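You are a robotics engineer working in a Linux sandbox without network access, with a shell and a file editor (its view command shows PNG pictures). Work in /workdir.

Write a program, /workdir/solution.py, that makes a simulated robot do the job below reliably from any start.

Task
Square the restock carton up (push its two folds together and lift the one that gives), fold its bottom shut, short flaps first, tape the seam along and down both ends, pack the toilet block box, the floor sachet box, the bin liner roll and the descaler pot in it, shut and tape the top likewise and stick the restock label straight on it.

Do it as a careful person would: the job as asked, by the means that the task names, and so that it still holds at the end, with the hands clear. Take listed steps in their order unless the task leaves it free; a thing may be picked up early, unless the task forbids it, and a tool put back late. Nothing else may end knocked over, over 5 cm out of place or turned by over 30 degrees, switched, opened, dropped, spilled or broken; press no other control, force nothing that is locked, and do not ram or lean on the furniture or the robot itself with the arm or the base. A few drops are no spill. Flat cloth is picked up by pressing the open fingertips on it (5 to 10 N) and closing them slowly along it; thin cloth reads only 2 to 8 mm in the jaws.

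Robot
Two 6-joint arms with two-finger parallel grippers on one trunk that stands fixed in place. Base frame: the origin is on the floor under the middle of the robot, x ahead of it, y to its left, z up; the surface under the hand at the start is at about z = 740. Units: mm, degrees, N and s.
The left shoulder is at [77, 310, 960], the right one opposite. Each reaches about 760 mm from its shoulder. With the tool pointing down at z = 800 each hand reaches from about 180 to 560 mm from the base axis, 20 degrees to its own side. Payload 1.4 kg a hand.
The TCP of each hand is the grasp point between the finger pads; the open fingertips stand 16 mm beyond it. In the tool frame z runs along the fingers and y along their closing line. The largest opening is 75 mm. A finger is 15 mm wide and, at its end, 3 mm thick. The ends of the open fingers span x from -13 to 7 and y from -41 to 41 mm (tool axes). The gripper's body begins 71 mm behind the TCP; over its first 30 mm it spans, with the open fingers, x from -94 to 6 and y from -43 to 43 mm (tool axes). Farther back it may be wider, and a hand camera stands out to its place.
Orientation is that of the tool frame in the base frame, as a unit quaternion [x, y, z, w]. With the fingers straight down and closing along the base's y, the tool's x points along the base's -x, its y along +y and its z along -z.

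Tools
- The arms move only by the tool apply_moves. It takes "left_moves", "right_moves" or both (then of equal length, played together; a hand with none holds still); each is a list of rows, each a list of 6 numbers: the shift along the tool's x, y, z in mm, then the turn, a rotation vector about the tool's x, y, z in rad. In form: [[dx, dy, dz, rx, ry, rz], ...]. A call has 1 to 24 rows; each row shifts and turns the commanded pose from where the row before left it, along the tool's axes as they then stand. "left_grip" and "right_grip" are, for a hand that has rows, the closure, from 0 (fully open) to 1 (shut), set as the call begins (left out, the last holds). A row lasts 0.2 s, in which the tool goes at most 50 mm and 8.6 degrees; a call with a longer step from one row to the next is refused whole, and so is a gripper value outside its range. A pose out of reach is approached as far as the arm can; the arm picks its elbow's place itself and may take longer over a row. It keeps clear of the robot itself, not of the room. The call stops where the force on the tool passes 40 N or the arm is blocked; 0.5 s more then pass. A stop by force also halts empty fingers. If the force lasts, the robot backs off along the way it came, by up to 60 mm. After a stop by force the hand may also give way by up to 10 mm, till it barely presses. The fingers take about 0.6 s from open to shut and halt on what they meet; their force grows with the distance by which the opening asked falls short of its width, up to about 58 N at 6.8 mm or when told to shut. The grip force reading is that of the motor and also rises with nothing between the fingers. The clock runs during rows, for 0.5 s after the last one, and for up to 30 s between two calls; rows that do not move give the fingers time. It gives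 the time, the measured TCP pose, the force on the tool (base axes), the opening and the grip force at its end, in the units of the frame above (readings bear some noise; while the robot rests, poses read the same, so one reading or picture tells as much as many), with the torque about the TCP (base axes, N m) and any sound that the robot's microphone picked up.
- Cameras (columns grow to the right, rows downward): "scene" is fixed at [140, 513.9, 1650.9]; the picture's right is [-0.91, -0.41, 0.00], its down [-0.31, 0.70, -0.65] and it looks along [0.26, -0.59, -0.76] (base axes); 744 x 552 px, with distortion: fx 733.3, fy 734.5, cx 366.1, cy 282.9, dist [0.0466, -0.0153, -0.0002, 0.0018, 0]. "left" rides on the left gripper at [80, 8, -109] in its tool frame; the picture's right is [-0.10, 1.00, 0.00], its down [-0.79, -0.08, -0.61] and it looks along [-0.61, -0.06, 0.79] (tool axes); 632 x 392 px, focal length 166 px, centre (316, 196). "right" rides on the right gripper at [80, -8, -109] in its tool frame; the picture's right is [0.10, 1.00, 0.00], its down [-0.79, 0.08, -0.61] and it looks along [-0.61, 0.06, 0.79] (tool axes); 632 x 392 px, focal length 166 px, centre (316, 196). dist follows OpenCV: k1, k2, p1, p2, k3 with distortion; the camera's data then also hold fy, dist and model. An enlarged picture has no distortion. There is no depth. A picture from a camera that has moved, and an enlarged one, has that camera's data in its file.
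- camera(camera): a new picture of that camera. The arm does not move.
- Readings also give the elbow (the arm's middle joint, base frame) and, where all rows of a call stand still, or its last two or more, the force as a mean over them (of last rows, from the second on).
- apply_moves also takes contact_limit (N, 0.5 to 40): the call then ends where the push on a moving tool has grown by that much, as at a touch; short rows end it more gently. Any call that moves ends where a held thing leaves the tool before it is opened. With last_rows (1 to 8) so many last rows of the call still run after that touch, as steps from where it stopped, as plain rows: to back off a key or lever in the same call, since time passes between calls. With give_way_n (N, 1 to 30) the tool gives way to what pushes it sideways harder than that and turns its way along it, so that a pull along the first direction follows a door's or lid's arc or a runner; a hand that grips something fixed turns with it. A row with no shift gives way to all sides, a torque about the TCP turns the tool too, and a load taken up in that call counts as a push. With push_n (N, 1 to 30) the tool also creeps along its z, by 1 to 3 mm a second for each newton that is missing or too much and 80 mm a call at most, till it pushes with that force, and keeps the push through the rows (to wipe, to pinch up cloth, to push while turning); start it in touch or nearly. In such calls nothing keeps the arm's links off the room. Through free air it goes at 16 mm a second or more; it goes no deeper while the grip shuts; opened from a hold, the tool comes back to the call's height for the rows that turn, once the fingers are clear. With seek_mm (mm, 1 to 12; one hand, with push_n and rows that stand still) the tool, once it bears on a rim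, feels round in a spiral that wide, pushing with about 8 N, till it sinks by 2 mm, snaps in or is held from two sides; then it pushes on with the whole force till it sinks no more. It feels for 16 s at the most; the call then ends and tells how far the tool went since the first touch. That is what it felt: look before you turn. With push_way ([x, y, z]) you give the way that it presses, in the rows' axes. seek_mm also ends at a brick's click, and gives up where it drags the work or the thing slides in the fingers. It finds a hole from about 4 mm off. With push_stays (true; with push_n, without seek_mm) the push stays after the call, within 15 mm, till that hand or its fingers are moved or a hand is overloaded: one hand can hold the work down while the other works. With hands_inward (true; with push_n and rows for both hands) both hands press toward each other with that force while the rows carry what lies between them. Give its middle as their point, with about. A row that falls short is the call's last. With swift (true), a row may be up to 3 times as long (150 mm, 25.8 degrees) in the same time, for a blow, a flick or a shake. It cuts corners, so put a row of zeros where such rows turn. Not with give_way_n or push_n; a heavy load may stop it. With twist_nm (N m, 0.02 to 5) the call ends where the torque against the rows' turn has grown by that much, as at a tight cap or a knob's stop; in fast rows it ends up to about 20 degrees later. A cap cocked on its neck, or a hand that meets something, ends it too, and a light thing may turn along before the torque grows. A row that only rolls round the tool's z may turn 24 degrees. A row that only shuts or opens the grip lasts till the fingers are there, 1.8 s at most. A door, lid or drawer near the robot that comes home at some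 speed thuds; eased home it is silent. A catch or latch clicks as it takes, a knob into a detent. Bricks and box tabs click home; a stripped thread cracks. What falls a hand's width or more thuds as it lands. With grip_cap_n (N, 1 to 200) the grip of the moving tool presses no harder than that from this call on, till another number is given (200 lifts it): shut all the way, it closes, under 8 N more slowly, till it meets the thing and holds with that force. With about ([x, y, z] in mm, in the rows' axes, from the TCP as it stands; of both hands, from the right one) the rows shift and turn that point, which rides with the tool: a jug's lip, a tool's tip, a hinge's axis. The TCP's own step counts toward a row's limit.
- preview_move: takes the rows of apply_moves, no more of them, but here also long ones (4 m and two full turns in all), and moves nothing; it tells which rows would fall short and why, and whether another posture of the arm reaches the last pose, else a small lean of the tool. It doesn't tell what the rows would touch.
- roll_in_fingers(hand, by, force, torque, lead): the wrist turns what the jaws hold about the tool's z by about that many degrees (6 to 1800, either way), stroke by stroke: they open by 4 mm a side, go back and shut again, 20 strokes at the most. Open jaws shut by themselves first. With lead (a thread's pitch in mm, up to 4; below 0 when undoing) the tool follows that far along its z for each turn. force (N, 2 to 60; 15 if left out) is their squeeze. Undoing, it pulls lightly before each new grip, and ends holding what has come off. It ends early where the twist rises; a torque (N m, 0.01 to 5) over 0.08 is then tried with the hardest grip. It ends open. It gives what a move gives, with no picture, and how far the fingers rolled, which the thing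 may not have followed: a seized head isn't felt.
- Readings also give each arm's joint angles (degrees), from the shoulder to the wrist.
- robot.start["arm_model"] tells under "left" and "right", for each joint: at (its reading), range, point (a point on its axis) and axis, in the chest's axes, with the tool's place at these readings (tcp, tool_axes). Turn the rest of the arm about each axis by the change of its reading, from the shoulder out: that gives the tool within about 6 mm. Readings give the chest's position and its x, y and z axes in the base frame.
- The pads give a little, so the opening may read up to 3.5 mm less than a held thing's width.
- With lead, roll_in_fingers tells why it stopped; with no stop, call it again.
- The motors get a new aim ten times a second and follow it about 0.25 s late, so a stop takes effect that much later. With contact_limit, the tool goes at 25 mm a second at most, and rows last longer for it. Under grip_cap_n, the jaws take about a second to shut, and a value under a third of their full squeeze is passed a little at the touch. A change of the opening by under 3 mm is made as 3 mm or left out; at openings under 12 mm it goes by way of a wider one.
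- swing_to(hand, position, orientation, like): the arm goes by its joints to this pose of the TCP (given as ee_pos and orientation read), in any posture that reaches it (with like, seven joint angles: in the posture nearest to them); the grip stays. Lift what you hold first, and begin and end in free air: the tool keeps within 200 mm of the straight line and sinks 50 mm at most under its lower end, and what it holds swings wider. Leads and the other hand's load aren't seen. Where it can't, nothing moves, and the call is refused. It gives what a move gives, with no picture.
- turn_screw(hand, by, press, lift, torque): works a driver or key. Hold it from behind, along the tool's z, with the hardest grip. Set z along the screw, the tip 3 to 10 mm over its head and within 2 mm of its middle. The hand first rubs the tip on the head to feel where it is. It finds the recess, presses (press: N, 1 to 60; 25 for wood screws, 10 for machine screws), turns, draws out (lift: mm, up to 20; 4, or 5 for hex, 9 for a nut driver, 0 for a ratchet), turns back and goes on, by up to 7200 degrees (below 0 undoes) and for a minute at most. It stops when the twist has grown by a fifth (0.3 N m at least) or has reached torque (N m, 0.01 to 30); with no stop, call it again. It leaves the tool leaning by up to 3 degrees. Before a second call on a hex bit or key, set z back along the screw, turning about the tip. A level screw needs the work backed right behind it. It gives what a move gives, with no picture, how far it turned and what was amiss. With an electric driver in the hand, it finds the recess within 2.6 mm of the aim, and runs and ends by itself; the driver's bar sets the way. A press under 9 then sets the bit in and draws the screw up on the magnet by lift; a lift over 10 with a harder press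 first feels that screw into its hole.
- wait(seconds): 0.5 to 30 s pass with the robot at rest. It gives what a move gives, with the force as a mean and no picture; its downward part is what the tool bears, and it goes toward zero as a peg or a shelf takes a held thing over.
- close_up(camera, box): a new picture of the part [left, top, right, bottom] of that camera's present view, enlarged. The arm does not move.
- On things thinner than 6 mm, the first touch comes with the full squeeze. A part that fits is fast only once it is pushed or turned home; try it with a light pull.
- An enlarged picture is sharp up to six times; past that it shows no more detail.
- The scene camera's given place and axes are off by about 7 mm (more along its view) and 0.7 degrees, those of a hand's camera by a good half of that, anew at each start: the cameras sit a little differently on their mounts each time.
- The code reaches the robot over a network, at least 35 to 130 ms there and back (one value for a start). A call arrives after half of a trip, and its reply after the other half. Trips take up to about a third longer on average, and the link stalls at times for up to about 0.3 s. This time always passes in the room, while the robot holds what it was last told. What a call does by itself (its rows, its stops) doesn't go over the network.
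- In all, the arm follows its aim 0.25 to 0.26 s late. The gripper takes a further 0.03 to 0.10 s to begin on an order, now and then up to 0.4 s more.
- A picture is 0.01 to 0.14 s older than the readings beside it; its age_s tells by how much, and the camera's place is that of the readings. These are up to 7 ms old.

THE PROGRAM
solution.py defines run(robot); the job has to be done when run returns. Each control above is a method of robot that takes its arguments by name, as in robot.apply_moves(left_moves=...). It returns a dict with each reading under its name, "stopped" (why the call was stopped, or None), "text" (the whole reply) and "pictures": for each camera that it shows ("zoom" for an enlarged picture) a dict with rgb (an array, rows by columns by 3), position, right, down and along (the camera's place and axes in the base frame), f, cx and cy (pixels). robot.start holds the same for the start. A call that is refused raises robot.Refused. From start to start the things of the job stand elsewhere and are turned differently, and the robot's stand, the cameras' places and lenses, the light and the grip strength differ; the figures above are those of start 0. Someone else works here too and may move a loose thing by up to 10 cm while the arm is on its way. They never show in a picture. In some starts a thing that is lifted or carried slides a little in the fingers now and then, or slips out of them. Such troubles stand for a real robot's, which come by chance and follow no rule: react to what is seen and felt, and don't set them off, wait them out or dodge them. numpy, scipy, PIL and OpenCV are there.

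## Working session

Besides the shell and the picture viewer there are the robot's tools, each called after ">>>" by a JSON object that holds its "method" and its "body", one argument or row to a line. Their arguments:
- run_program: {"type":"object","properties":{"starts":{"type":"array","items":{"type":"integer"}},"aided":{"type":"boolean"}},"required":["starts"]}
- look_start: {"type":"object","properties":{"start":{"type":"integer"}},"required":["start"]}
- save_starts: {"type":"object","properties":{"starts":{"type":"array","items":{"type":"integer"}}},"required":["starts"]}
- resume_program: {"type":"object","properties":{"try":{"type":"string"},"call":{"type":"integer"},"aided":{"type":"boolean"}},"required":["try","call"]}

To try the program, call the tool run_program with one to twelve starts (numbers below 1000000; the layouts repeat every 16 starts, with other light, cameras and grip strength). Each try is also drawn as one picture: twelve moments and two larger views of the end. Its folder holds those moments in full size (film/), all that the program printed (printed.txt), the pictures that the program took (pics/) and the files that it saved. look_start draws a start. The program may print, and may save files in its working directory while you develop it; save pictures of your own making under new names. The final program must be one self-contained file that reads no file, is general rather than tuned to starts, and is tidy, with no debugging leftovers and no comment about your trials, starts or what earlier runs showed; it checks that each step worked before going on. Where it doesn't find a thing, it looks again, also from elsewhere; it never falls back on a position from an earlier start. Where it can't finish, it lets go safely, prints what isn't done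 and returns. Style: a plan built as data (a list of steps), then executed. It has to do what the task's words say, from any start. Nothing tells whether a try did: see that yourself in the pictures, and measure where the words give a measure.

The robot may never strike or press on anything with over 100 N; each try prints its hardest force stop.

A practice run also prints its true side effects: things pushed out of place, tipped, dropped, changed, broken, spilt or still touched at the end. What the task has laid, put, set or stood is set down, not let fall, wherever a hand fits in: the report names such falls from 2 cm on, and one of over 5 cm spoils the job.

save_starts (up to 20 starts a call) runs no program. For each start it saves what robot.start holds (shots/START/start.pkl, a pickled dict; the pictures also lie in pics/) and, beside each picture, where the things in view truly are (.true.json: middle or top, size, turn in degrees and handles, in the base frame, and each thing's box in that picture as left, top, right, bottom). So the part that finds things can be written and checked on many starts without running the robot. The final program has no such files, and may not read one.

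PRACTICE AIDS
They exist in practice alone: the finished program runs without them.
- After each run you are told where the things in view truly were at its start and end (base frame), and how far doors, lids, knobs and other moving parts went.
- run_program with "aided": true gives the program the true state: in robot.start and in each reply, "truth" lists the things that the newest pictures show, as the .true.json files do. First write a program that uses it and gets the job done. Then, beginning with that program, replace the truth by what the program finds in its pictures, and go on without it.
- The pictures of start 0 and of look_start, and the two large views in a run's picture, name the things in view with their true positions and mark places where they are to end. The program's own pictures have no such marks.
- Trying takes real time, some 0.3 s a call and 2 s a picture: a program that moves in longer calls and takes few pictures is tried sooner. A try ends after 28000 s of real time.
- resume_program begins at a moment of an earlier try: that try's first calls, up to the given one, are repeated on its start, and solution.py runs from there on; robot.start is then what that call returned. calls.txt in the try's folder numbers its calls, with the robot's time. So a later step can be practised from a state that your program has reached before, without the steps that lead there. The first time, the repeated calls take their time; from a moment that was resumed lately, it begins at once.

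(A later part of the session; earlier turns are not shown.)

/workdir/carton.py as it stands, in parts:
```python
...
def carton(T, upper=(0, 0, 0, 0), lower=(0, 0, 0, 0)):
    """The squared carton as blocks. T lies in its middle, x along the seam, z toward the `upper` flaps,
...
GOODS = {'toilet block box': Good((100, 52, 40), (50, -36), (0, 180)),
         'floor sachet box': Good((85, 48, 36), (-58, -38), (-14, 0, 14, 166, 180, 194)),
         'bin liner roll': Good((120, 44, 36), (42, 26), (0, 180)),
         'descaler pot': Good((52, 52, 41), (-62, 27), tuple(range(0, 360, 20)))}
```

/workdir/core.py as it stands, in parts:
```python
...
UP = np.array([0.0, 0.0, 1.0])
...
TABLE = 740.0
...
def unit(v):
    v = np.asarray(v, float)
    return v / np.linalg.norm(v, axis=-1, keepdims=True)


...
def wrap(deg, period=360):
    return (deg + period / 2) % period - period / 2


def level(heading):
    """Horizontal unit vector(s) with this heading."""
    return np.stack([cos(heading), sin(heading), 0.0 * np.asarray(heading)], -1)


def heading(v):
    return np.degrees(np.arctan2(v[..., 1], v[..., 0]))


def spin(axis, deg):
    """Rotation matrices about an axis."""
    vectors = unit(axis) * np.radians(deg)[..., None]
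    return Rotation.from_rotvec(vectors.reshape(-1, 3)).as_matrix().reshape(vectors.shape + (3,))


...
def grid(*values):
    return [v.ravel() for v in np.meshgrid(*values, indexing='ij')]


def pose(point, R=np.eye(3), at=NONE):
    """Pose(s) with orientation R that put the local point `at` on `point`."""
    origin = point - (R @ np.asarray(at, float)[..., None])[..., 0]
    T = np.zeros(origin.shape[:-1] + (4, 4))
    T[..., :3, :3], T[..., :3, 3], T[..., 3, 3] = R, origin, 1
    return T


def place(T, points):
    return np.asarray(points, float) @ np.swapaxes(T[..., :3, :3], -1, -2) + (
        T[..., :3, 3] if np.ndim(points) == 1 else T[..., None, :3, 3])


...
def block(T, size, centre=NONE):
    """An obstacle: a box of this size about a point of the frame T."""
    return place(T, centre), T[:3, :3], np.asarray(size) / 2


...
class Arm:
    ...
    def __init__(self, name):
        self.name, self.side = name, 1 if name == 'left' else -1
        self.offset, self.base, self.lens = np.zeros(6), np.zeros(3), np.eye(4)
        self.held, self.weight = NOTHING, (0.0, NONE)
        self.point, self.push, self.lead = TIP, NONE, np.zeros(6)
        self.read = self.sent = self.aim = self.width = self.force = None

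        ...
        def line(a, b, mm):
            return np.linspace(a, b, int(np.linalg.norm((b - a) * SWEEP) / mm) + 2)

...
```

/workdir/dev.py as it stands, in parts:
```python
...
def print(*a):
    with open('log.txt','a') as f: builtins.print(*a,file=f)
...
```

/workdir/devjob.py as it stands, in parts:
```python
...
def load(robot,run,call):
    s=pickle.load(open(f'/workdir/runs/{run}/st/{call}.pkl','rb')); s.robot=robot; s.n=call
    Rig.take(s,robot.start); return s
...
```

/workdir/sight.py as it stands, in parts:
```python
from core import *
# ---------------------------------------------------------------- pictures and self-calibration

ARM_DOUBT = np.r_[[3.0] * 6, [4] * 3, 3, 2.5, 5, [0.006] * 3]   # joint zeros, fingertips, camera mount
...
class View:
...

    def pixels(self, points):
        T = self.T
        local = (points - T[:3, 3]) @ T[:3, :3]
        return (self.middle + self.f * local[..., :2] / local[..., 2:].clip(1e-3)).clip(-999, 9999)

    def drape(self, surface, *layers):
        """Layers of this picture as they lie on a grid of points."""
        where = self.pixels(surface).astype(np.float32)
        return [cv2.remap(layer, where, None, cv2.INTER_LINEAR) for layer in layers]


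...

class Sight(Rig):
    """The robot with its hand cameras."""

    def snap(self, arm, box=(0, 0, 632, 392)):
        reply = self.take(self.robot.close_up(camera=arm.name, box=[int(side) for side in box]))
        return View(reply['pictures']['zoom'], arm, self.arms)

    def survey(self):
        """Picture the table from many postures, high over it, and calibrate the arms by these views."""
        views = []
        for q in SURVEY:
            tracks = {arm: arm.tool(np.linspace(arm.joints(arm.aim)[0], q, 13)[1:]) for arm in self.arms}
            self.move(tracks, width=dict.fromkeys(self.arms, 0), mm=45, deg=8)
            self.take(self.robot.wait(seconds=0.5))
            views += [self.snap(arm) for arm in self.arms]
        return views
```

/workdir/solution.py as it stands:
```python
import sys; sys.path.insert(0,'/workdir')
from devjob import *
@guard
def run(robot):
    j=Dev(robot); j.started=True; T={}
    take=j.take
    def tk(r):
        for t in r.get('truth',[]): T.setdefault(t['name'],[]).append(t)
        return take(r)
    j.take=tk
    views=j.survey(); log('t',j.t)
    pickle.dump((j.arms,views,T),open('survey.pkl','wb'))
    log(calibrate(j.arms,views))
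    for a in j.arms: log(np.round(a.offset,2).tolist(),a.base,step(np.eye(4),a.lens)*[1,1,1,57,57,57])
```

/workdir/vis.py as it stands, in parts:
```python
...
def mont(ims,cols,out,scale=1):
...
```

View /workdir/v/a.png

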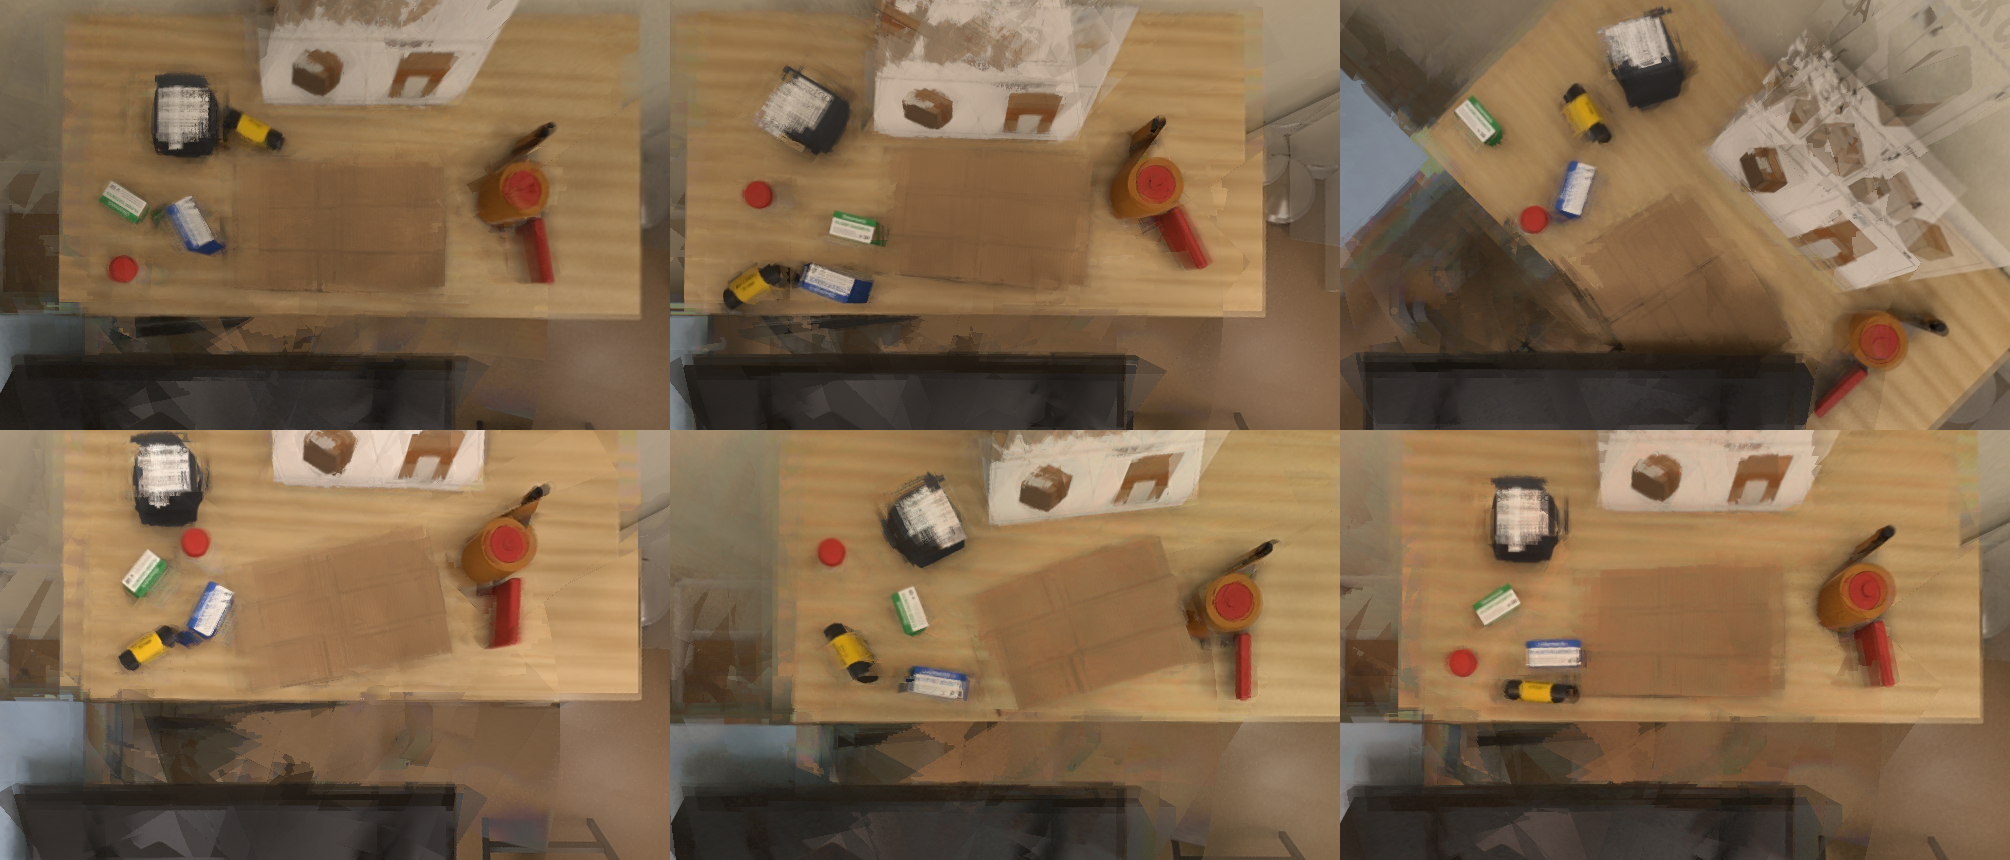

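```bash
cd /workdir && cat > p2.py <<'E'
import pickle,sys,warnings
warnings.simplefilter('ignore')
from devjob import *
from vis import mont
def tpose(T,n):
    if n=='flat':
        t=T['restock carton back wall'][0]; y=T['restock carton inside'][0]['yaw']; return pose(np.array(t['centre']),spin(UP,y+180.),[-170,0,0])
    t=T[n][0]
    if 'gun' in n: return pose(np.array(t['handles'][0]),spin(UP,t['yaw']),HANDLE)
    return pose(np.array(t['centre']),spin(UP,t['yaw']))
if __name__=='__main__':
  ims=[]
  for L in (2,6,13):
    arms,views,T=pickle.load(open(f'sv/{L}.pkl','rb'))
    for n,z,c,hs in (('toilet block box',780,0,70),('floor sachet box',776,0,70),('bin liner roll',765,0,70),('descaler pot',781,0,70),('restock label',815,0,100),('red tape gun',790,-140,175),('flat',750,-85,233)):
        P=tpose(T,n); P[2,3]=z; y,x=np.mgrid[hs:-hs:280j,-hs:hs:280j]; S=place(P,np.dstack([x+c,y,0*x]).reshape(-1,3)).reshape(280,280,3); st=[]
        for v in views:
            im,m=v.drape(S,v.rgb,v.open); steep=unit(v.T[:3,3]-S)[...,2]
            st.append(np.where(((m>0)&(steep>.5))[...,None],im.astype(np.float32),np.nan))
        ims.append(np.nan_to_num(np.nanmedian(st,0)).astype(np.uint8))
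  mont(ims,7,'v/a.png',1)
E
python3 p2.py
```

```text
(no output)
```

View /workdir/v/a.png

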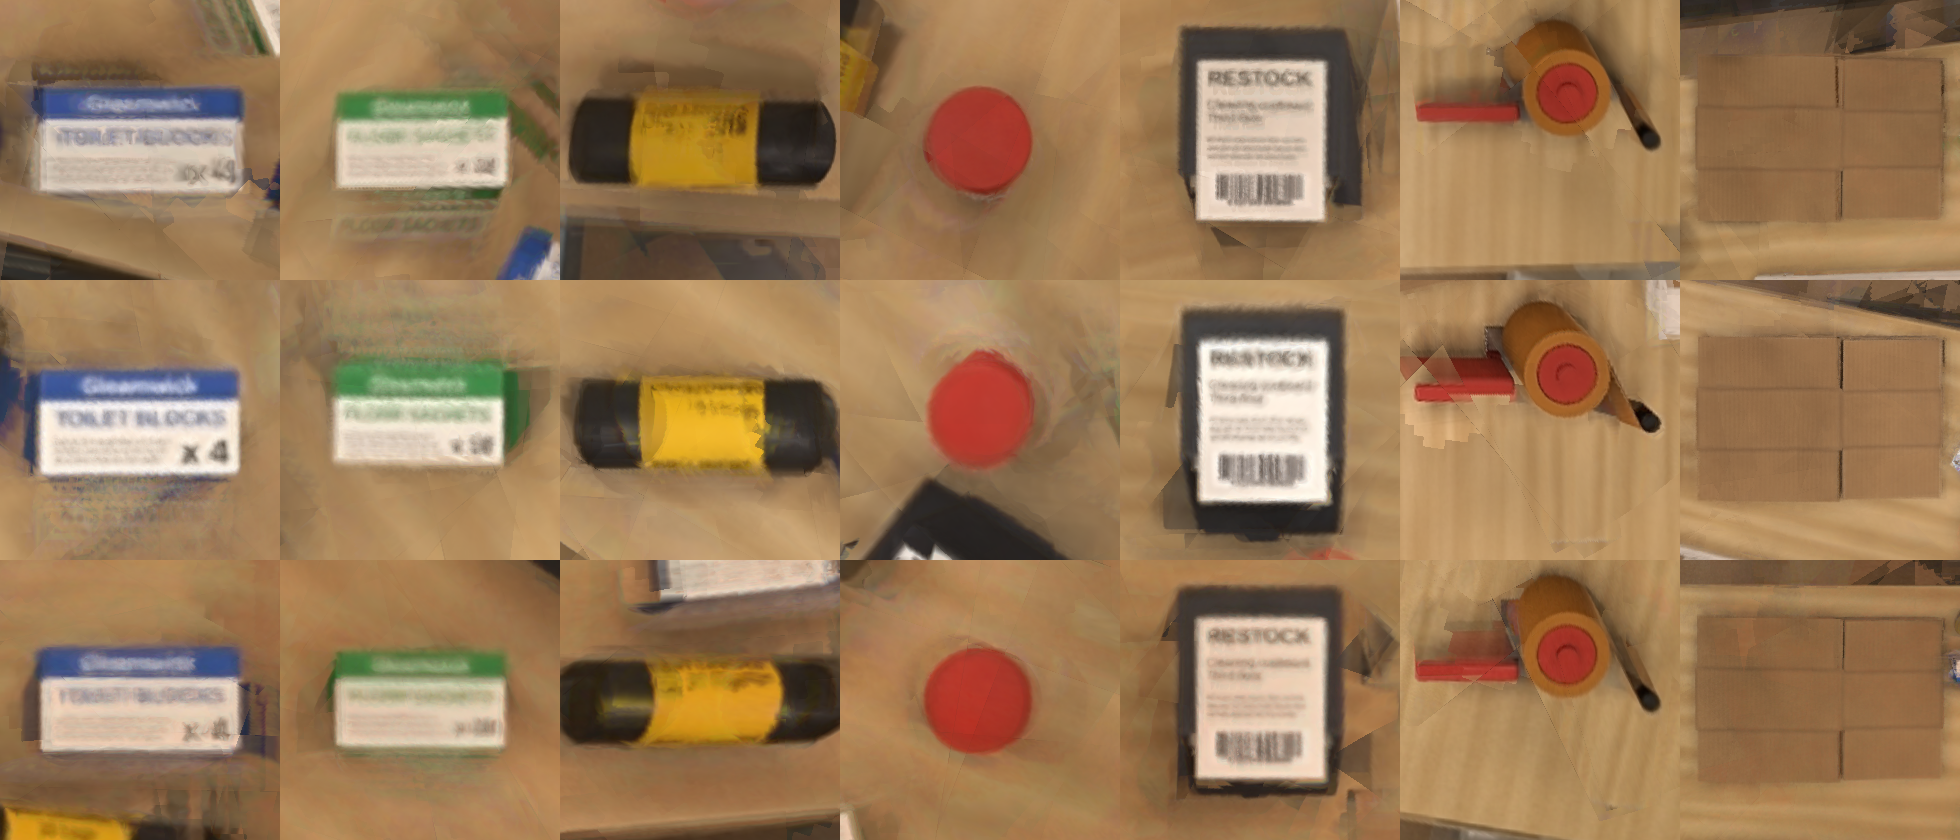

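```bash
cd /workdir && cat > p3.py <<'E'
from p2 import *
np.set_printoptions(precision=2)
def sample(v,P):
    px=v.pixels(P).astype(np.float32)[None]; m=cv2.remap(v.open,px,None,0)[0]>0; m&=unit(v.T[:3,3]-P)[:,2]>.5
    return cv2.remap(v.rgb,px,None,1)[0][m].astype(float)
def R(x0,x1,y0,y1,z): x,y=grid(np.linspace(x0,x1,6),np.linspace(y0,y1,5)); return np.c_[x,y,0*x+z]
spec={'card':('flat',R(-280,110,-120,120,750)),'white':('restock label',R(-40,40,-16,-50,815)),'white2':('toilet block box',R(-45,45,-22,-12,780)),'blue':('toilet block box',R(-46,46,16,22,780)),'green':('floor sachet box',R(-38,38,14,20,776)),'yellow':('bin liner roll',R(-25,25,-8,8,774)),'black':('bin liner roll',R(38,52,-8,8,774)),'feeder':('restock label',R(-50,50,64,78,815)),'red':('descaler pot',R(-15,15,-15,15,781)),'red2':('red tape gun',R(-125,-85,40,80,796)),'orange':('red tape gun',R(-115,-95,100,106,794))}
def lab(c): l=np.log(c+6); return np.c_[l[:,0]-l[:,1],l[:,2]-l[:,1],l.mean(1)]
out={k:[] for k in [*spec,'table']}
x,y=grid(np.arange(350,650,12),np.arange(-450,300,12)); TP=np.c_[x,y,0*x+740]
for L in range(16):
    arms,views,T=pickle.load(open(f'sv/{L}.pkl','rb'))
    for k in (0,1):
        V=views[k::2]; a=lab(np.concatenate([sample(v,TP) for v in V]))
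        H=ndimage.gaussian_filter(np.histogram2d(a[:,0],a[:,1],[np.arange(0,.6,.005),np.arange(-.8,0,.005)])[0],2); 
        P=tpose(T,'flat'); P[2,3]=0; l=place(np.linalg.inv(P),TP); free=(abs(l[:,0]+85)>225)|(abs(l[:,1])>150)
        t=lab(np.concatenate([sample(v,TP[free]) for v in V])); ref=np.median(t,0); out['table'].append(t-ref)
        if k==0: print(L,ref,np.median(a,0)-ref)
        for n,(name,pts) in spec.items():
            P=tpose(T,name); P[2,3]=0; out[n].append(lab(np.concatenate([sample(v,place(P,pts)) for v in V]))-ref)
for n,o in out.items():
    m=np.array([np.median(a,0) for a in o if len(a)]); a=np.concatenate(o); print(n,np.median(a,0),'between',m.std(0),'all',(np.percentile(a,84,0)-np.percentile(a,16,0))/2)
E
python3 p3.py
```

```text
0 [ 0.23 -0.39  4.7 ] [ 0.02 -0.01 -0.07]
1 [ 0.2  -0.37  4.61] [ 0.04 -0.01 -0.1 ]
2 [ 0.24 -0.36  4.97] [ 0.01 -0.01 -0.07]
3 [ 0.22 -0.38  4.73] [ 0.03 -0.02 -0.1 ]
4 [ 0.35 -0.44  4.62] [ 0.03 -0.01 -0.08]
5 [ 0.23 -0.36  4.77] [ 0.   -0.   -0.02]
6 [ 0.2  -0.34  4.99] [ 0.03 -0.01 -0.08]
7 [ 0.18 -0.36  4.66] [ 0.05 -0.01 -0.1 ]
8 [ 0.26 -0.41  4.66] [ 0.02 -0.01 -0.07]
9 [ 0.24 -0.39  4.76] [ 0.01 -0.   -0.08]
10 [ 0.28 -0.43  4.81] [ 0.01 -0.   -0.04]
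11 [ 0.22 -0.39  4.85] [ 0.02 -0.01 -0.1 ]
12 [ 0.27 -0.43  4.59] [ 0.01 -0.   -0.06]
13 [ 0.3  -0.42  4.86] [ 0.02 -0.01 -0.1 ]
14 [ 0.24 -0.41  4.45] [ 0.02 -0.01 -0.09]
15 [ 0.22 -0.42  4.81] [ 0.03 -0.01 -0.1 ]
card [ 0.06 -0.01 -0.16] between [0.01 0.01 0.05] all [0.01 0.02 0.09]
white [-0.15  0.29  0.48] between [0.01 0.01 0.06] all [0.01 0.02 0.23]
white2 [-0.14  0.28  0.42] between [0.01 0.01 0.06] all [0.01 0.02 0.14]
blue [-0.31  0.66 -0.18] between [0.06 0.08 0.12] all [0.12 0.17 0.32]
green [-0.54 -0.06 -0.18] between [0.09 0.07 0.12] all [0.22 0.17 0.31]
yellow [ 0.06 -1.23 -0.27] between [0.01 0.18 0.09] all [0.02 0.31 0.17]
black [-0.12  0.24 -1.05] between [0.02 0.04 0.08] all [0.04 0.07 0.19]
feeder [-0.15  0.3  -0.67] between [0.03 0.04 0.05] all [0.07 0.09 0.1 ]
red [ 0.88  0.15 -0.48] between [0.03 0.02 0.06] all [0.05 0.03 0.09]
red2 [ 0.86  0.15 -0.51] between [0.02 0.01 0.05] all [0.04 0.03 0.1 ]
orange [ 0.26 -0.42 -0.3 ] between [0.01 0.04 0.05] all [0.02 0.08 0.08]
table [0. 0. 0.] between [0. 0. 0.] all [0.07 0.11 0.24]
```

```bash
cd /workdir && python3 - <<'E'
s=open('sight.py').read()
a=s.index('\n\nclass Sight(Rig)')
new='''

# ---------------------------------------------------------------- finding things

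COLOURS = {  # log of red/green, blue/green and brightness, less the table's; then their spreads
    'table': (0, 0, 0, 0.02, 0.05, 0.3), 'card': (0.06, -0.01, -0.3, 0.03, 0.06, 0.45),
    'white': (-0.15, 0.29, 0.3, 0.07, 0.12, 0.3), 'dark': (-0.13, 0.26, -0.9, 0.1, 0.15, 0.35),
    'blue': (-0.45, 0.9, -0.3, 0.25, 0.3, 0.5), 'green': (-0.7, -0.1, -0.3, 0.25, 0.2, 0.5),
    'yellow': (0.06, -1.2, -0.3, 0.07, 0.4, 0.4), 'red': (0.87, 0.15, -0.5, 0.2, 0.15, 0.4),
    'orange': (0.26, -0.42, -0.35, 0.07, 0.15, 0.4)}


def tints(rgb):
    return np.log(rgb + np.float32(6)) @ np.float32([[1, 0, 1 / 3], [-1, -1, 1 / 3], [0, 1, 1 / 3]])


def table_tint(views):
    """The table's colour as one camera renders it."""
    x, y = np.mgrid[300:660:8.0, -500:300:8.0]
    layers = [view.drape(np.dstack([x, y, 0 * x + TABLE]), view.rgb, view.open) for view in views]
    seen = tints(np.concatenate([rgb[known > 0] for rgb, known in layers]))
    seen = seen[(np.abs(seen - np.median(seen, 0)) < (0.1, 0.08, 0.5)).all(1)]
    return np.median(seen[seen[:, 0] - seen[:, 2] / 8 < np.percentile(seen[:, 0] - seen[:, 2] / 8, 60)], 0)


def rectangle(x0, x1, y0, y1, z):
    return np.array([(x0, y0, z), (x1, y0, z), (x1, y1, z), (x0, y1, z), (x0, y0, z)], float)


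def circle(x, y, radius, z):
    return np.array([x, y, z]) + radius * level(np.arange(0, 361, 20))


def filled(outline):
    """Points spread over the inside of a closed outline."""
    rim = dotted(outline, np.linalg.norm(np.diff(outline, axis=0), axis=1).sum() / 14)[0]
    middle = outline[1:].mean(0)
    return middle + np.r_[0.88 * (rim - middle), 0.5 * (rim[::2] - middle)]


def dotted(line, apart):
    """Points along a line of straight pieces, and its direction at each."""
    counts = np.maximum(np.linalg.norm(np.diff(line, axis=0), axis=1) / apart, 1).round().astype(int)
    points = [np.linspace(a, b, 2 * n + 1)[1::2] for a, b, n in zip(line, line[1:], counts)]
    return np.concatenate(points), np.repeat(unit(np.diff(line, axis=0)), counts, axis=0)


def hidden(eye, points, blocks):
    """Which points lie behind a block, seen from the eye."""
    behind = np.zeros(len(points), bool)
    for centre, R, half in blocks:
        start, way = (eye - centre) @ R, (points - eye) @ R + 1e-9
        walls = np.array([(side * (half - 0.6) - start) / way for side in (-1, 1)])
        enter, leave = walls.min(0).max(1), walls.max(0).min(1)
        behind |= (enter < leave) & (enter < 1) & (leave > 0)
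    return behind


class Model:
    """What a thing looks like, in its own frame: lines that show as edges, coloured points, and blocks that hide."""

    def __init__(self, lines, paint, blocks=()):
        self.radius = np.linalg.norm(np.concatenate(lines)[:, :2], axis=1).max()
        self.edges, self.ways = map(np.concatenate, zip(*[dotted(line, self.radius / 9) for line in lines]))
        self.spots = np.concatenate([points for _, points in paint])
        self.colours = np.concatenate([[list(COLOURS).index(colour)] * len(points) for colour, points in paint])
        self.blocks = blocks

    def agreement(self, poses, views, blur, others, most):
        """For each pose, the shares of the colours and of the edges that the views bear out."""
        middle, sums = poses[len(poses) // 2], np.zeros((2, 2, len(poses)))
        random = np.random.default_rng(0)
        for view in views:
            eye = view.T[:3, 3]
            far = np.linalg.norm(eye - middle[:3, 3])
            for kind, points in enumerate((self.spots, self.edges)):
                covered = hidden(place(np.linalg.inv(middle), eye), points, self.blocks) | hidden(eye, place(middle, points), others)
                picks = random.permutation(np.flatnonzero(~covered))[:most]
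                if not len(picks):
                    continue
                where = view.pixels(points[picks], poses)
                known = cv2.remap(view.open, where, None, cv2.INTER_NEAREST)
                if kind:
                    x, y = np.moveaxis(view.pixels(points[picks] + self.ways[picks], poses) - where, -1, 0)
                    grain = cv2.remap(view.grain(blur * view.f / far), where, None, cv2.INTER_LINEAR)
                    match = ((y * y - x * x) * grain[..., 0] - 2 * x * y * grain[..., 1]) / (x * x + y * y + 1e-3)
                else:
                    match = cv2.remap(view.colours, where, None, cv2.INTER_NEAREST) == self.colours[picks]
                weight = min(view.f / far, 1.5) * unit(eye - middle[:3, 3])[2]
                sums[kind] += weight * np.array([(match * known).sum(1), 0.8 * known.sum(1) + 0.2 * len(picks) / len(views)]) / len(picks)
        return 0.8 * sums[:, 0] / sums[:, 1].clip(1e-6)

    def fit(self, views, guess, reach, swing, others=()):
        """The pose within `reach` mm and `swing` degrees of the guess that best fits the views, and its shares."""
        def around(T, mm, steps, turns):
            x, y, turn = grid(*[np.arange(-n, n + 1) * mm for n in (*steps, turns)])
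            return pose(T[:3, 3] + np.c_[x, y, 0 * x], spin(UP, np.degrees(turn / self.radius)) @ T[:3, :3])

        def scores(poses, mm, most):
            parts = [poses[k::len(poses) // 20000 + 1] for k in range(len(poses) // 20000 + 1)]
            shares = [self.agreement(part, views, 0.55 * mm, others, most) for part in parts]
            return np.concatenate(parts), np.concatenate(shares, axis=1)

        first = np.clip(self.radius / 5, 8, 16)
        steps = np.ceil(np.broadcast_to(reach, 2) / first)
        poses, shares = scores(around(guess, first, steps, np.ceil(np.radians(swing) * self.radius / first)), first, 24)
        total, found = shares.sum(0), []
        for _ in range(3):
            T = poses[total.argmax()]
            total[np.abs(place(poses, self.edges[::9]) - place(T, self.edges[::9])).max((1, 2)) < 2.5 * first] = -1
            for mm in np.geomspace(first / 2, 0.4, 5):
                near, shares = scores(around(T, mm, (2, 2), 2 if swing else 0), mm, 300)
                T, best = near[shares.sum(0).argmax()], shares[:, shares.sum(0).argmax()]
            found.append((T, best))
        return max(found, key=lambda pair: pair[1].sum())
'''
s=s[:a]+new+s[a:]
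s=s.replace('''    def pixels(self, points):
        T = self.T
        local = (points - T[:3, 3]) @ T[:3, :3]
        return (self.middle + self.f * local[..., :2] / local[..., 2:].clip(1e-3)).clip(-999, 9999)
''','''    def pixels(self, points, frame=np.eye(4)):
        """Where points, given in one frame or in each of many, show in the picture."""
        lens = np.array([[self.f, 0, self.middle[0]], [0, self.f, self.middle[1]], [0, 0, 1]])
        P = np.float32(lens @ np.linalg.inv(self.T)[:3] @ frame)
        rays = np.float32(points) @ np.swapaxes(P[..., :3], -1, -2) + P[..., None, :, 3]
        return (rays[..., :2] / rays[..., 2:].clip(1e-3)).clip(-999, 9999)

    @cached_property
    def colours(self):
        """For each pixel, the number of the likeliest colour."""
        tint = tints(cv2.GaussianBlur(self.rgb, (3, 3), 0.7)) - np.float32(self.arm.tint)
        odd = [(((tint - c[:3]) / c[3:]) ** 2).sum(-1) for c in np.float32(list(COLOURS.values()))]
        return np.uint8(np.argmin(odd + [np.full_like(odd[0], 14)], axis=0))

    @cached_property
    def edges(self):
        """For each pixel, the cosine and sine of twice the angle across an edge, scaled by how marked that is."""
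        logs = cv2.GaussianBlur(np.log(self.rgb + np.float32(12)), (0, 0), 0.6)
        x, y = (cv2.Sobel(logs, -1, *way, scale=0.125) for way in ((1, 0), (0, 1)))
        strength = (x * x + y * y).sum(-1, keepdims=True)
        around = cv2.GaussianBlur(strength, (0, 0), 1.5)[..., None]
        return np.dstack([(x * x - y * y).sum(-1), (2 * x * y).sum(-1)]) / (0.4 * strength + around + 0.0015)

    def grain(self, blur):
        return cv2.GaussianBlur(self.edges, (0, 0), blur + 0.3) * np.hypot(1, blur / 1.2)
''').replace("where = self.pixels(surface).astype(np.float32)","where = self.pixels(surface)")
s=s.replace("from core import *\n","from core import *\nfrom functools import cached_property\n")
open('sight.py','w').write(s)
s=open('core.py').read()
s=s.replace("self.read = self.sent = self.aim = self.width = self.force = None","self.read = self.sent = self.aim = self.width = self.force = self.tint = None")
open('core.py','w').write(s)
s=open('carton.py').read()
s+='''

def packet(size, colour):
    """A printed box with a coloured stripe along one side of its top."""
    x, y, z = np.array(size) / 2
    sides = np.array([[(a, b, z), (a, b, -z)] for a in (-x, x) for b in (-y, y)])
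    return Model([rectangle(-x, x, -y, y, z), rectangle(-x, x, y - 15, y, z), rectangle(-x, x, -y, y, -z), *sides],
                 [(colour, filled(rectangle(-x, x, y - 15, y, z))), ('white', filled(rectangle(-x, x, -y, y - 15, z)))],
                 [block(np.eye(4), size)])


def slanted(outline):
    return outline @ spin([1, 0, 0], 54).T


FOLD_A, FOLD_B, FOLD_C = 120.0, -120.0, -290.0      # along the flat carton: left fold, hinge under it, right fold
LABEL, FEEDER = rectangle(-45.5, 45.5, -57, 57, 0), rectangle(-59, 59, -33, 85, -1)
LEAFLET = slanted(rectangle(-210, 210, -164, 164, 0))
MODELS = {
    'toilet block box': packet(GOODS['toilet block box'].size, 'blue'),
    'floor sachet box': packet(GOODS['floor sachet box'].size, 'green'),
    'bin liner roll': Model([rectangle(-59, 59, -22, 22, 0), *[np.array([(x, -14, 13), (x, 0, 18), (x, 14, 13)]) for x in (-30, 30)]],
                            [('yellow', filled(rectangle(-30, 30, -18, 18, 10))),
                             *[('dark', filled(rectangle(x, x + 28, -18, 18, 10))[::2]) for x in (-60, 32)]]),
    'descaler pot': Model([circle(0, 0, 26, 20.5)], [('red', filled(circle(0, 0, 26, 20.5))), ('red', filled(circle(0, 0, 26, 17)))]),
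    'label': Model([LABEL, FEEDER[1:]], [('white', filled(LABEL)), ('dark', dotted(FEEDER[1:] * 0.92, 16)[0])]),
    'tape gun': Model([circle(-105, 59, 54, 24), circle(-105, 59, 37, 26), rectangle(-295, -175, 22.5, 44.5, 16), circle(0, 0, 12, 27)],
                      [('red', filled(circle(-105, 59, 37, 26))), ('orange', circle(-105, 59, 46, 24)),
                       ('red', filled(rectangle(-295, -175, 22.5, 44.5, 16))), ('dark', circle(0, 0, 6, 27)[::3])]),
    'flat carton': Model([rectangle(FOLD_C, -53, -136, 136, 10), rectangle(-47, FOLD_A, -131.5, 131.5, 8)],
                         [('card', filled(rectangle(FOLD_C, FOLD_A, -134, 134, 8))),
                          ('table', dotted(rectangle(FOLD_C - 18, FOLD_A + 18, -152, 152, 0), 70)[0])]),
    'leaflet': Model([LEAFLET], [('white', dotted(LEAFLET * 0.95, 50)[0]), ('table', dotted(LEAFLET[:2] - [0, 25, 0], 50)[0])])}
'''
open('carton.py','w').write(s)
E
cat > p4.py <<'E'
from p2 import *
import time
H={'label':815,'tape gun':769,'flat carton':742,'leaflet':872.6,**{n:740+g.size[2]/2 for n,g in GOODS.items()}}
TN={'label':'restock label','tape gun':'red tape gun','flat carton':'flat','leaflet':'carton leaflet'}
SE={'label':((660,50),(180,260),-100,80),'tape gun':((500,-600),(330,220),0,70),'flat carton':((440,-150),(180,220),85,70),'leaflet':((680,-300),(240,280),-100,50)}
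for L in map(int,sys.argv[1:]):
    arms,views,T=pickle.load(open(f'sv/{L}.pkl','rb'))
    for a in arms: a.tint=table_tint([v for v in views if v.arm is a])
    o=f'{L} {np.round(arms[0].tint,2).tolist()}'
    for n,m in MODELS.items():
        c,reach,yaw,sw=SE.get(n,((460,130),(280,300),0,{'bin liner roll':90,'descaler pot':0}.get(n,180)))
        t=time.time(); P,sh=m.fit(views[::2] if n in GOODS else views,pose([*c,H[n]],spin(UP,yaw)),reach,sw); o+=f'\n  {n[:8]} t{time.time()-t:.1f} {sh[0]:.2f} {sh[1]:.2f} '
        if TN.get(n,n) in T or n=='flat carton':
            Q=tpose(T,TN.get(n,n)); o+=f'{(P-Q)[:2,3]} {wrap(heading(P[:3,0])-heading(Q[:3,0]),180 if "roll" in n else 360):.1f}'
        else: o+=f'at {P[:2,3]} {heading(P[:3,0]):.0f}'
    print(o,flush=True)
E
export OMP_NUM_THREADS=1 OPENBLAS_NUM_THREADS=1; time (python3 p4.py 2 > v/o1 & python3 p4.py 5 > v/o2; wait); cat v/o1 v/o2
```

```text
2 [0.25, -0.3799999952316284, 4.96999979019165]
  toilet b t4.2 0.90 0.62 [ 0.2 -2. ] -0.2
  floor sa t4.3 0.93 0.57 [-0.9 -2.2] 0.7
  bin line t1.5 0.90 0.47 [-2.3  0.3] -1.4
  descaler t0.4 0.95 0.70 [ 1.1 -0.7] -21.0
  label t2.5 0.94 0.67 [-1.  0.] -0.3
  tape gun t4.1 0.85 0.51 [-4.   1.8] 0.0
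  flat car t2.6 0.82 0.46 [-0.5 -2.1] -0.4
  leaflet t2.3 0.96 0.41 [ 0.4 -3.1] -0.5
5 [0.2199999988079071, -0.36000001430511475, 4.820000171661377]
  toilet b t4.2 0.91 0.63 [0.9 0.1] 0.2
  floor sa t4.3 0.93 0.63 [1.2 0.7] -0.3
  bin line t1.4 0.88 0.32 [-5.7 10.6] 7.5
  descaler t0.4 0.96 0.71 [0.7 0.7] -120.0
  label t2.5 0.92 0.65 [0.4 1.5] -0.6
  tape gun t4.1 0.85 0.59 [-3.  -1.7] -0.4
  flat car t2.6 0.65 0.40 [-0.4 -1.8] 1.7
  leaflet t2.3 0.92 0.39 [-1.5 -3.4] -0.1
real	0m22.449s
user	0m43.802s
sys	0m0.630s
```

```bash
cd /workdir && export OMP_NUM_THREADS=1 OPENBLAS_NUM_THREADS=1; sed -i 's/o+=f.\\n  {n\[:8\]} t{time.time()-t:.1f} {sh\[0\]:.2f} {sh\[1\]:.2f} ./o+=f"|{n[:3]} {sh[0]*100:.0f} {sh[1]*100:.0f} "/; s/{(P-Q)\[:2,3\]} {wrap/{(P-Q)[0,3]:.0f},{(P-Q)[1,3]:.0f},{wrap/; s/else 360):.1f}/else 360)*("pot" not in n):.0f}/; s/o=f.{L} {np.round(arms\[0\].tint,2).tolist()}./o=f"{L} "/' p4.py; time (python3 p4.py 0 1 3 4 6 7 8 > v/o1 & python3 p4.py 9 10 11 12 13 14 15 > v/o2; wait); cat v/o1 v/o2
```

```text
0 |toi 94 65 -1,-2,0|flo 92 65 0,-1,-0|bin 83 25 -9,1,-8|des 95 73 -0,-1,0|lab 93 68 -1,-1,-0|tap 84 52 -7,-1,-1|fla 90 42 -1,-1,-1|lea 96 40 at [ 777.8 -258. ] -91
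1 |toi 91 53 2,-4,0|flo 94 55 1,-2,1|bin 92 47 2,0,-0|des 96 70 0,-2,-0|lab 93 63 -1,-1,-1|tap 85 56 -2,1,0|fla 91 45 3,1,-1|lea 93 42 at [ 864.5 -216.2] -90
3 |toi 84 63 1,-1,0|flo 93 62 1,-1,0|bin 90 53 -2,3,-0|des 97 75 -0,-0,-0|lab 94 66 -0,0,-0|tap 85 57 -3,2,1|fla 88 42 -0,-3,-0|lea 88 43 1,-2,-0
4 |toi 93 65 1,-3,0|flo 89 49 -1,-9,0|bin 87 45 0,-2,1|des 95 64 0,-4,0|lab 93 70 -1,-1,-0|tap 87 59 -0,-2,1|fla 90 48 -1,-1,0|lea 98 45 at [ 815.1 -324.9] -96
6 |toi 92 64 -1,-1,1|flo 91 64 -0,-2,-0|bin 88 55 0,-1,-0|des 97 67 -2,-1,-0|lab 94 73 -2,-3,-0|tap 82 53 -5,-2,-1|fla 93 50 -2,-1,-0|lea 97 44 at [ 880.  -278.8] -92
7 |toi 91 78 0,0,0|flo 92 65 1,-2,0|bin 91 53 2,0,0|des 98 70 -0,0,-0|lab 92 68 -0,0,-0|tap 88 57 0,-1,-0|fla 93 50 1,-3,0|lea 96 45 at [ 831.6 -146.2] -90
8 |toi 87 57 -1,-4,0|flo 93 62 -1,-2,-0|bin 86 47 -0,-0,0|des 96 75 -1,-2,0|lab 94 63 -3,-2,-0|tap 88 57 -4,-1,-0|fla 82 41 2,-1,-0|lea 96 43 at [ 807.6 -238.2] -90
9 |toi 82 54 -2,-1,-1|flo 91 57 0,-1,-0|bin 90 49 2,-1,-1|des 97 63 -2,0,-0|lab 93 67 -1,-1,-0|tap 78 47 -6,3,-1|fla 93 48 -1,-1,-0|lea 97 41 at [ 879.1 -354.3] -91
10 |toi 81 54 1,-2,-0|flo 92 53 -0,-1,-0|bin 90 45 -1,-1,0|des 96 67 -2,1,-0|lab 95 68 -1,-1,0|tap 86 57 1,-2,1|fla 91 40 1,-1,0|lea 94 42 at [ 816.4 -363.2] -84
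11 |toi 90 51 -0,-5,1|flo 93 53 -1,-2,0|bin 88 41 -0,-3,1|des 97 69 -2,-1,0|lab 92 63 -3,-1,-0|tap 85 55 -2,-3,-0|fla 92 47 -1,-2,0|lea 90 43 at [ 787.3 -299.6] -97
12 |toi 91 57 -0,-3,1|flo 94 55 -0,-1,1|bin 88 41 -1,-5,-0|des 98 71 -2,0,-0|lab 93 69 -1,-0,-0|tap 83 56 -3,2,1|fla 90 43 0,-1,-0|lea 96 43 at [ 829.6 -354.2] -91
13 |toi 87 61 1,-2,-0|flo 93 58 2,0,0|bin 85 46 1,-5,-0|des 97 70 1,-0,-0|lab 92 66 1,-0,-0|tap 85 55 -3,0,-0|fla 91 45 1,-0,-0|lea 97 46 at [ 829.2 -251.2] -90
14 |toi 83 52 -0,-2,0|flo 89 57 0,-1,0|bin 90 51 2,0,-0|des 94 71 -1,-1,0|lab 94 66 0,-1,-0|tap 87 57 -2,3,1|fla 88 42 -0,-0,0|lea 90 44 1,-3,-0
15 |toi 85 56 -1,-2,-0|flo 91 58 1,1,-0|bin 88 42 2,-1,-1|des 96 68 -1,-1,0|lab 94 62 -3,-2,0|tap 75 49 -7,1,-1|fla 90 44 0,-0,-1|lea 93 41 at [ 768.  -229.7] -95
real	2m39.610s
user	5m13.164s
sys	0m2.809s
```

```bash
cd /workdir
ls runs/018_start0 runs/048_start0 | head -40; cat > p5.py <<'E'
from p2 import *
for L in map(int,sys.argv[1:]):
    arms,views,T=pickle.load(open(f'sv/{L}.pkl','rb'))
    for a in arms: a.tint=table_tint([v for v in views if v.arm is a])
    x,y=np.mgrid[0:1000:5.,-1000:600:5.]; S=np.dstack([x,y,0*x+740]); n=0;k=0
    for v in views:
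        t,m=v.drape(S,np.float32(v.colours==0),v.open); n=n+m*1.; k=k+t*m
    M=cv2.morphologyEx(np.uint8(k>.5*n+.2),cv2.MORPH_OPEN,np.ones((7,7)))
    c,l,st,_=cv2.connectedComponentsWithStats(M); P=S[np.isin(l,1+np.flatnonzero(st[1:,4]>1500))][:,:2]
    r=cv2.minAreaRect(np.float32(P)); B=cv2.boxPoints(r); print(L,np.round(r[1]),B[np.argsort(B[:,0])[:2]].round().tolist(),'carton',tpose(T,'flat')[:2,3].round(),heading(tpose(T,'flat')[:3,0]).round())
E
python3 p5.py $(seq 0 7) > v/o1 & python3 p5.py $(seq 8 15) > v/o2; wait; cat v/o1 v/o2
```

```text
runs/018_start0:
calls.txt
film
film.png
log.txt
pics
printed.txt
solution.py
state.pkl

runs/048_start0:
calls.txt
film
film.png
log.txt
pics
printed.txt
solution.py
st
0 [1170.  625.] [[225.0, -795.0], [225.0, 375.0]] carton [ 420. -135.] 90.0
1 [1200.  641.] [[321.0, -769.0], [330.0, 431.0]] carton [493. -77.] 120.0
2 [ 288. 1221.] [[290.0, 393.0], [570.0, 459.0]] carton [ 373. -119.] 83.0
3 [1171.  629.] [[200.0, -685.0], [248.0, 485.0]] carton [444. -81.] 85.0
4 [1180.  640.] [[280.0, -800.0], [280.0, 380.0]] carton [ 529. -138.] 89.0
5 [0. 0.] [[0.0, 0.0], [0.0, 0.0]] carton [ 327. -168.] 33.0
6 [1177.  643.] [[318.0, -799.0], [330.0, 378.0]] carton [ 502. -135.] 101.0
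7 [1185.  640.] [[280.0, -710.0], [280.0, 475.0]] carton [470. -35.] 90.0
8 [1192.  633.] [[321.0, -864.0], [333.0, 328.0]] carton [ 485. -175.] 83.0
9 [1167.  648.] [[317.0, -884.0], [331.0, 283.0]] carton [ 520. -235.] 90.0
10 [ 623. 1194.] [[241.0, 263.0], [292.0, -930.0]] carton [ 452. -285.] 107.0
11 [1310.  573.] [[59.0, -746.0], [515.0, 482.0]] carton [ 511. -186.] 92.0
12 [ 616. 1183.] [[242.0, 267.0], [293.0, -915.0]] carton [ 470. -235.] 90.0
13 [1180.  640.] [[280.0, -805.0], [280.0, 375.0]] carton [ 470. -135.] 90.0
14 [ 599. 1215.] [[101.0, 423.0], [201.0, -788.0]] carton [373. -67.] 114.0
15 [1176.  637.] [[213.0, -793.0], [239.0, 383.0]] carton [ 502. -111.] 83.0
```

```bash
cd /workdir && python3 - <<'E'
s=open('carton.py').read()
s=s.replace("""    'leaflet': Model(""","""    'table': Model([rectangle(-325, 325, -600, 600, 0)], [('table', dotted(rectangle(-300, 300, -570, 570, 0), 90)[0])]),
    'leaflet': Model(""")
open('carton.py','w').write(s)
E
cat > p5.py <<'E'
from p2 import *
for L in map(int,sys.argv[1:]):
    arms,views,T=pickle.load(open(f'sv/{L}.pkl','rb'))
    for a in arms: a.tint=table_tint([v for v in views if v.arm is a])
    P,sh=MODELS['table'].fit(views,pose([580,-260,740],spin(UP,-15.)),(160,200),40)
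    print(L,sh*100,P[:2,3].round(),heading(P[:3,0]).round(1),'edge',(P[:3,3]@P[:3,0]-325).round())
E
python3 p5.py $(seq 0 7) > v/o1 & python3 p5.py $(seq 8 15) > v/o2; wait; cat v/o1 v/o2; for r in 014 015 016 017 018; do echo "#### $r"; cat runs/${r}_start0/solution.py | cut -c1-220; done | head -150
```

```text
0 [59.4 45.9] [ 551. -223.] -0.3 edge 227.0
1 [63.  44.6] [ 652. -170.] -0.0 edge 327.0
2 [42.2 35.3] [ 552. -171.] -0.1 edge 227.0
3 [58.8 39.2] [ 553. -120.] -0.1 edge 228.0
4 [65.  41.9] [ 601. -222.] -0.2 edge 276.0
5 [50.9 48.2] [ 410. -301.] -45.3 edge 177.0
6 [64.8 49.1] [ 654. -221.] -0.0 edge 329.0
7 [66.1 46.8] [ 603. -120.] 0.0 edge 278.0
8 [57.8 40.9] [ 649. -273.] -0.0 edge 324.0
9 [67.5 42.1] [ 655. -321.] -0.3 edge 331.0
10 [65.2 45.4] [ 601. -321.] 0.1 edge 276.0
11 [64.2 39.7] [ 650. -269.] 0.1 edge 324.0
12 [64.  49.8] [ 603. -321.] 0.1 edge 277.0
13 [64.8 45.5] [ 602. -220.] -0.1 edge 277.0
14 [61.3 41.2] [ 502. -170.] -0.1 edge 177.0
15 [60.8 43.9] [ 553. -220.] -0.3 edge 229.0
#### 014
import sys; sys.path.insert(0,'/workdir')
from dev import *
def run(robot):
    g=Rig(robot,('/workdir/runs/013_start0',32)); C=np.array([420,-120,820.]); Z=np.zeros(3)
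    RL=frame([0.25,-.45,-.8],[-1,0,0]); RR=frame([0.25,.35,-.85],[-1,0,0])
    def P(a,r=173): return np.array([423,-251-r*np.cos(np.radians(a)),746+r*np.sin(np.radians(a))])
    def see(t): g.rep(t,['right']); g.zoom_at('scene',C,700); g.carton()
    g.go('right',[tip(P(a),RR) for a in (75,80,85)],push={'right':np.array([0,1,-3.])}); see('85')
    RL2=frame([0.45,-.55,-.7],[-1,0,0])
    g.go('left',[tip([420,10,760],RL),tip([400,30,880],RL),tip([300,150,960],RL2)],push={'left':Z}); see('left away')
    for top in (125,140,155):
        g.go('right',[tip(P(a),RR) for a in np.arange(90,top+1,5)],push={'right':np.array([0,0,-1.])}); see(f'over {top}')
        g.go('right',[tip(P(a),RR) for a in np.arange(top,84,-5)],push={'right':Z}); see(f'back')
        g.go('right',[tip(P(70),RR)]); see(f'back70')
        g.go('right',[tip(P(85),RR)])
#### 015
import sys; sys.path.insert(0,'/workdir')
from dev import *
def run(robot):
    g=Rig(robot,('/workdir/runs/013_start0',40)); C=np.array([400,-140,820.]); Z=np.zeros(3)
    RL=frame([0.25,-.45,-.8],[-1,0,0]); RR=frame([0.25,.35,-.85],[-1,0,0])
    B=-252
    def P(a,r=170): return np.array([423,B-r*np.cos(np.radians(a))+12,744+r*np.sin(np.radians(a))-2])
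    def see(t,hs=['right']): g.rep(t,hs); g.zoom_at('scene',C,600); g.carton()
    g.go('right',[tip([420,-410,900],RR),tip([423,-410,848],RR)],grip=.47,step=15)
    g.go('right',[tip(P(36),RR)],step=6,push={'right':np.array([0,2,-1.])}); see('V')
    g.go('right',[tip(P(a),RR) for a in np.arange(40,91,5)],push={'right':np.array([0,2,-3.])}); see('90')
    g.go('right',[tip(P(90),RR)],push={'right':np.array([0,1,-12.])}); see('press')
    g.go('left',[tip([420,15,760],RL),tip([400,40,880],RL)],push={'left':Z}); see('left away')
    H=np.array([423-46.5,-14,0.])
    def F(a,r=60,z=800,off=8):
        d=hdg(180+a); n=hdg(90+a)
        return H+r*d+off*n+[0,0,z]
    def RH(head): return rot(UP,head)@frame([np.cos(.3),0,-np.sin(.3)],[0,0,1.]*1)
    R1=down(-50,65,0)
    R2=down(-20,70,0)
    g.go('left',[tip([330,60,860],R1),tip(F(-10,z=830),R1)])
    see('ready',['left'])
    for top in (45,90,120):
        g.go('left',[tip(F(a,z=830),R1 if a<60 else R2) for a in np.arange(0,top+1,15)],step=20); see(f'fold {top}',['left'])
        g.go('left',[tip(F(a,z=830),R1 if a<60 else R2) for a in np.arange(top,-11,-15)],step=20); see(f'back',['left'])
#### 016
import sys; sys.path.insert(0,'/workdir')
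from dev import *
def run(robot):
    g=Rig(robot,('/workdir/runs/015_start0',49)); C=np.array([400,-140,820.]); Z=np.zeros(3)
    def see(t,hs=['right']): g.rep(t,hs); g.zoom_at('scene',C,600); g.carton()
    g.shift('right',[0,-14,0])
    H=np.array([424-46.5,-24,0.])
    def F(a,r=60,z=835,off=7):
        return H+r*hdg(180+a)+off*hdg(90+a)+[0,0,z]
    def RH(a): return down(np.interp(a,[0,60,120,160],[-40,-25,-5,15]),78,np.interp(a,[0,90],[-85,-85]))
    print(ik('left',tip(F(0),RH(0))),RH(0),ik('left',tip(F(150),RH(150))))
    g.go('left',[tip([330,70,900],down(-50,55,-40)),tip(F(-25),RH(0))])
    see('ready',['left'])
    for top in (45,90,120,150):
        g.go('left',[tip(F(a),RH(a)) for a in np.arange(0,top+1,15)],step=20); see(f'fold {top}',['left'])
        g.go('left',[tip(F(a),RH(a)) for a in np.arange(top,-16,-15)],step=20); see(f'back',['left'])
    g.shift('right',[0,-10,30],push={'right':Z}); see('released')
#### 017
import sys; sys.path.insert(0,'/workdir')
from dev import *
def run(robot):
    g=Rig(robot,('/workdir/runs/015_start0',49)); C=np.array([400,-100,820.]); Z=np.zeros(3)
    RR=frame([0.25,.35,-.85],[-1,0,0])
    def see(t,hs=['right']): g.rep(t,hs); g.zoom_at('scene',C,700); g.carton()
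    g.go('left',[tip([350,200,950],down(-20,20))])
    B=-264
    def P(a,r=170): return np.array([423,B-r*np.cos(np.radians(a))+10,744+r*np.sin(np.radians(a))-2])
    for top in (125,145,158):
        g.go('right',[tip(P(a),RR) for a in np.arange(100,top+1,3)],push={'right':np.array([0,0,-4.])}); see(f'over {top}')
        g.go('right',[tip(P(a),RR) for a in np.arange(top,89,-5)]); see(f'back')
        g.go('right',[tip(P(80)+[0,-5,25],RR)],push={'right':Z}); see(f'free')
        w=g.truth['restock carton left wall']['now']; B=g.truth['restock carton']['centre'][1]-120
        if w<88:
            g.go('right',[tip(P(w)+[0,-25,35],RR),tip(P(w)+[0,-10,5],RR),tip(P(w),RR)],step=15)
            g.go('right',[tip(P(a),RR) for a in np.arange(w,100,3)],push={'right':np.array([0,0,-8.])}); see('again')
#### 018
import sys; sys.path.insert(0,'/workdir')
from dev import *
def run(robot):
    g=Rig(robot,('/workdir/runs/017_start0',53)); C=np.array([400,-100,820.]); Z=np.zeros(3)
    RR=frame([0.25,.35,-.85],[-1,0,0])
    def see(t,hs=['right']): g.rep(t,hs); g.zoom_at('scene',C,700); g.carton()
    B=-264
    def P(a,r=170): return np.array([423,B-r*np.cos(np.radians(a))+10,744+r*np.sin(np.radians(a))-2])
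    for top in (140,):
        g.go('right',[tip(P(a),RR) for a in np.arange(95,top+1,3)],push={'right':np.array([0,0,-4.])}); see(f'over {top}')
        g.go('right',[tip(P(a),RR) for a in np.arange(top,89,-5)]); see(f'back')
        g.go('right',[tip(P(90)+[0,-5,25],RR)],push={'right':Z}); see(f'free')
        g.go('right',[tip(P(70)+[0,-25,55],RR)]); see(f'free')
        for i in range(2):
            g.take(g.r.wait(seconds=10)); see('wait')
```

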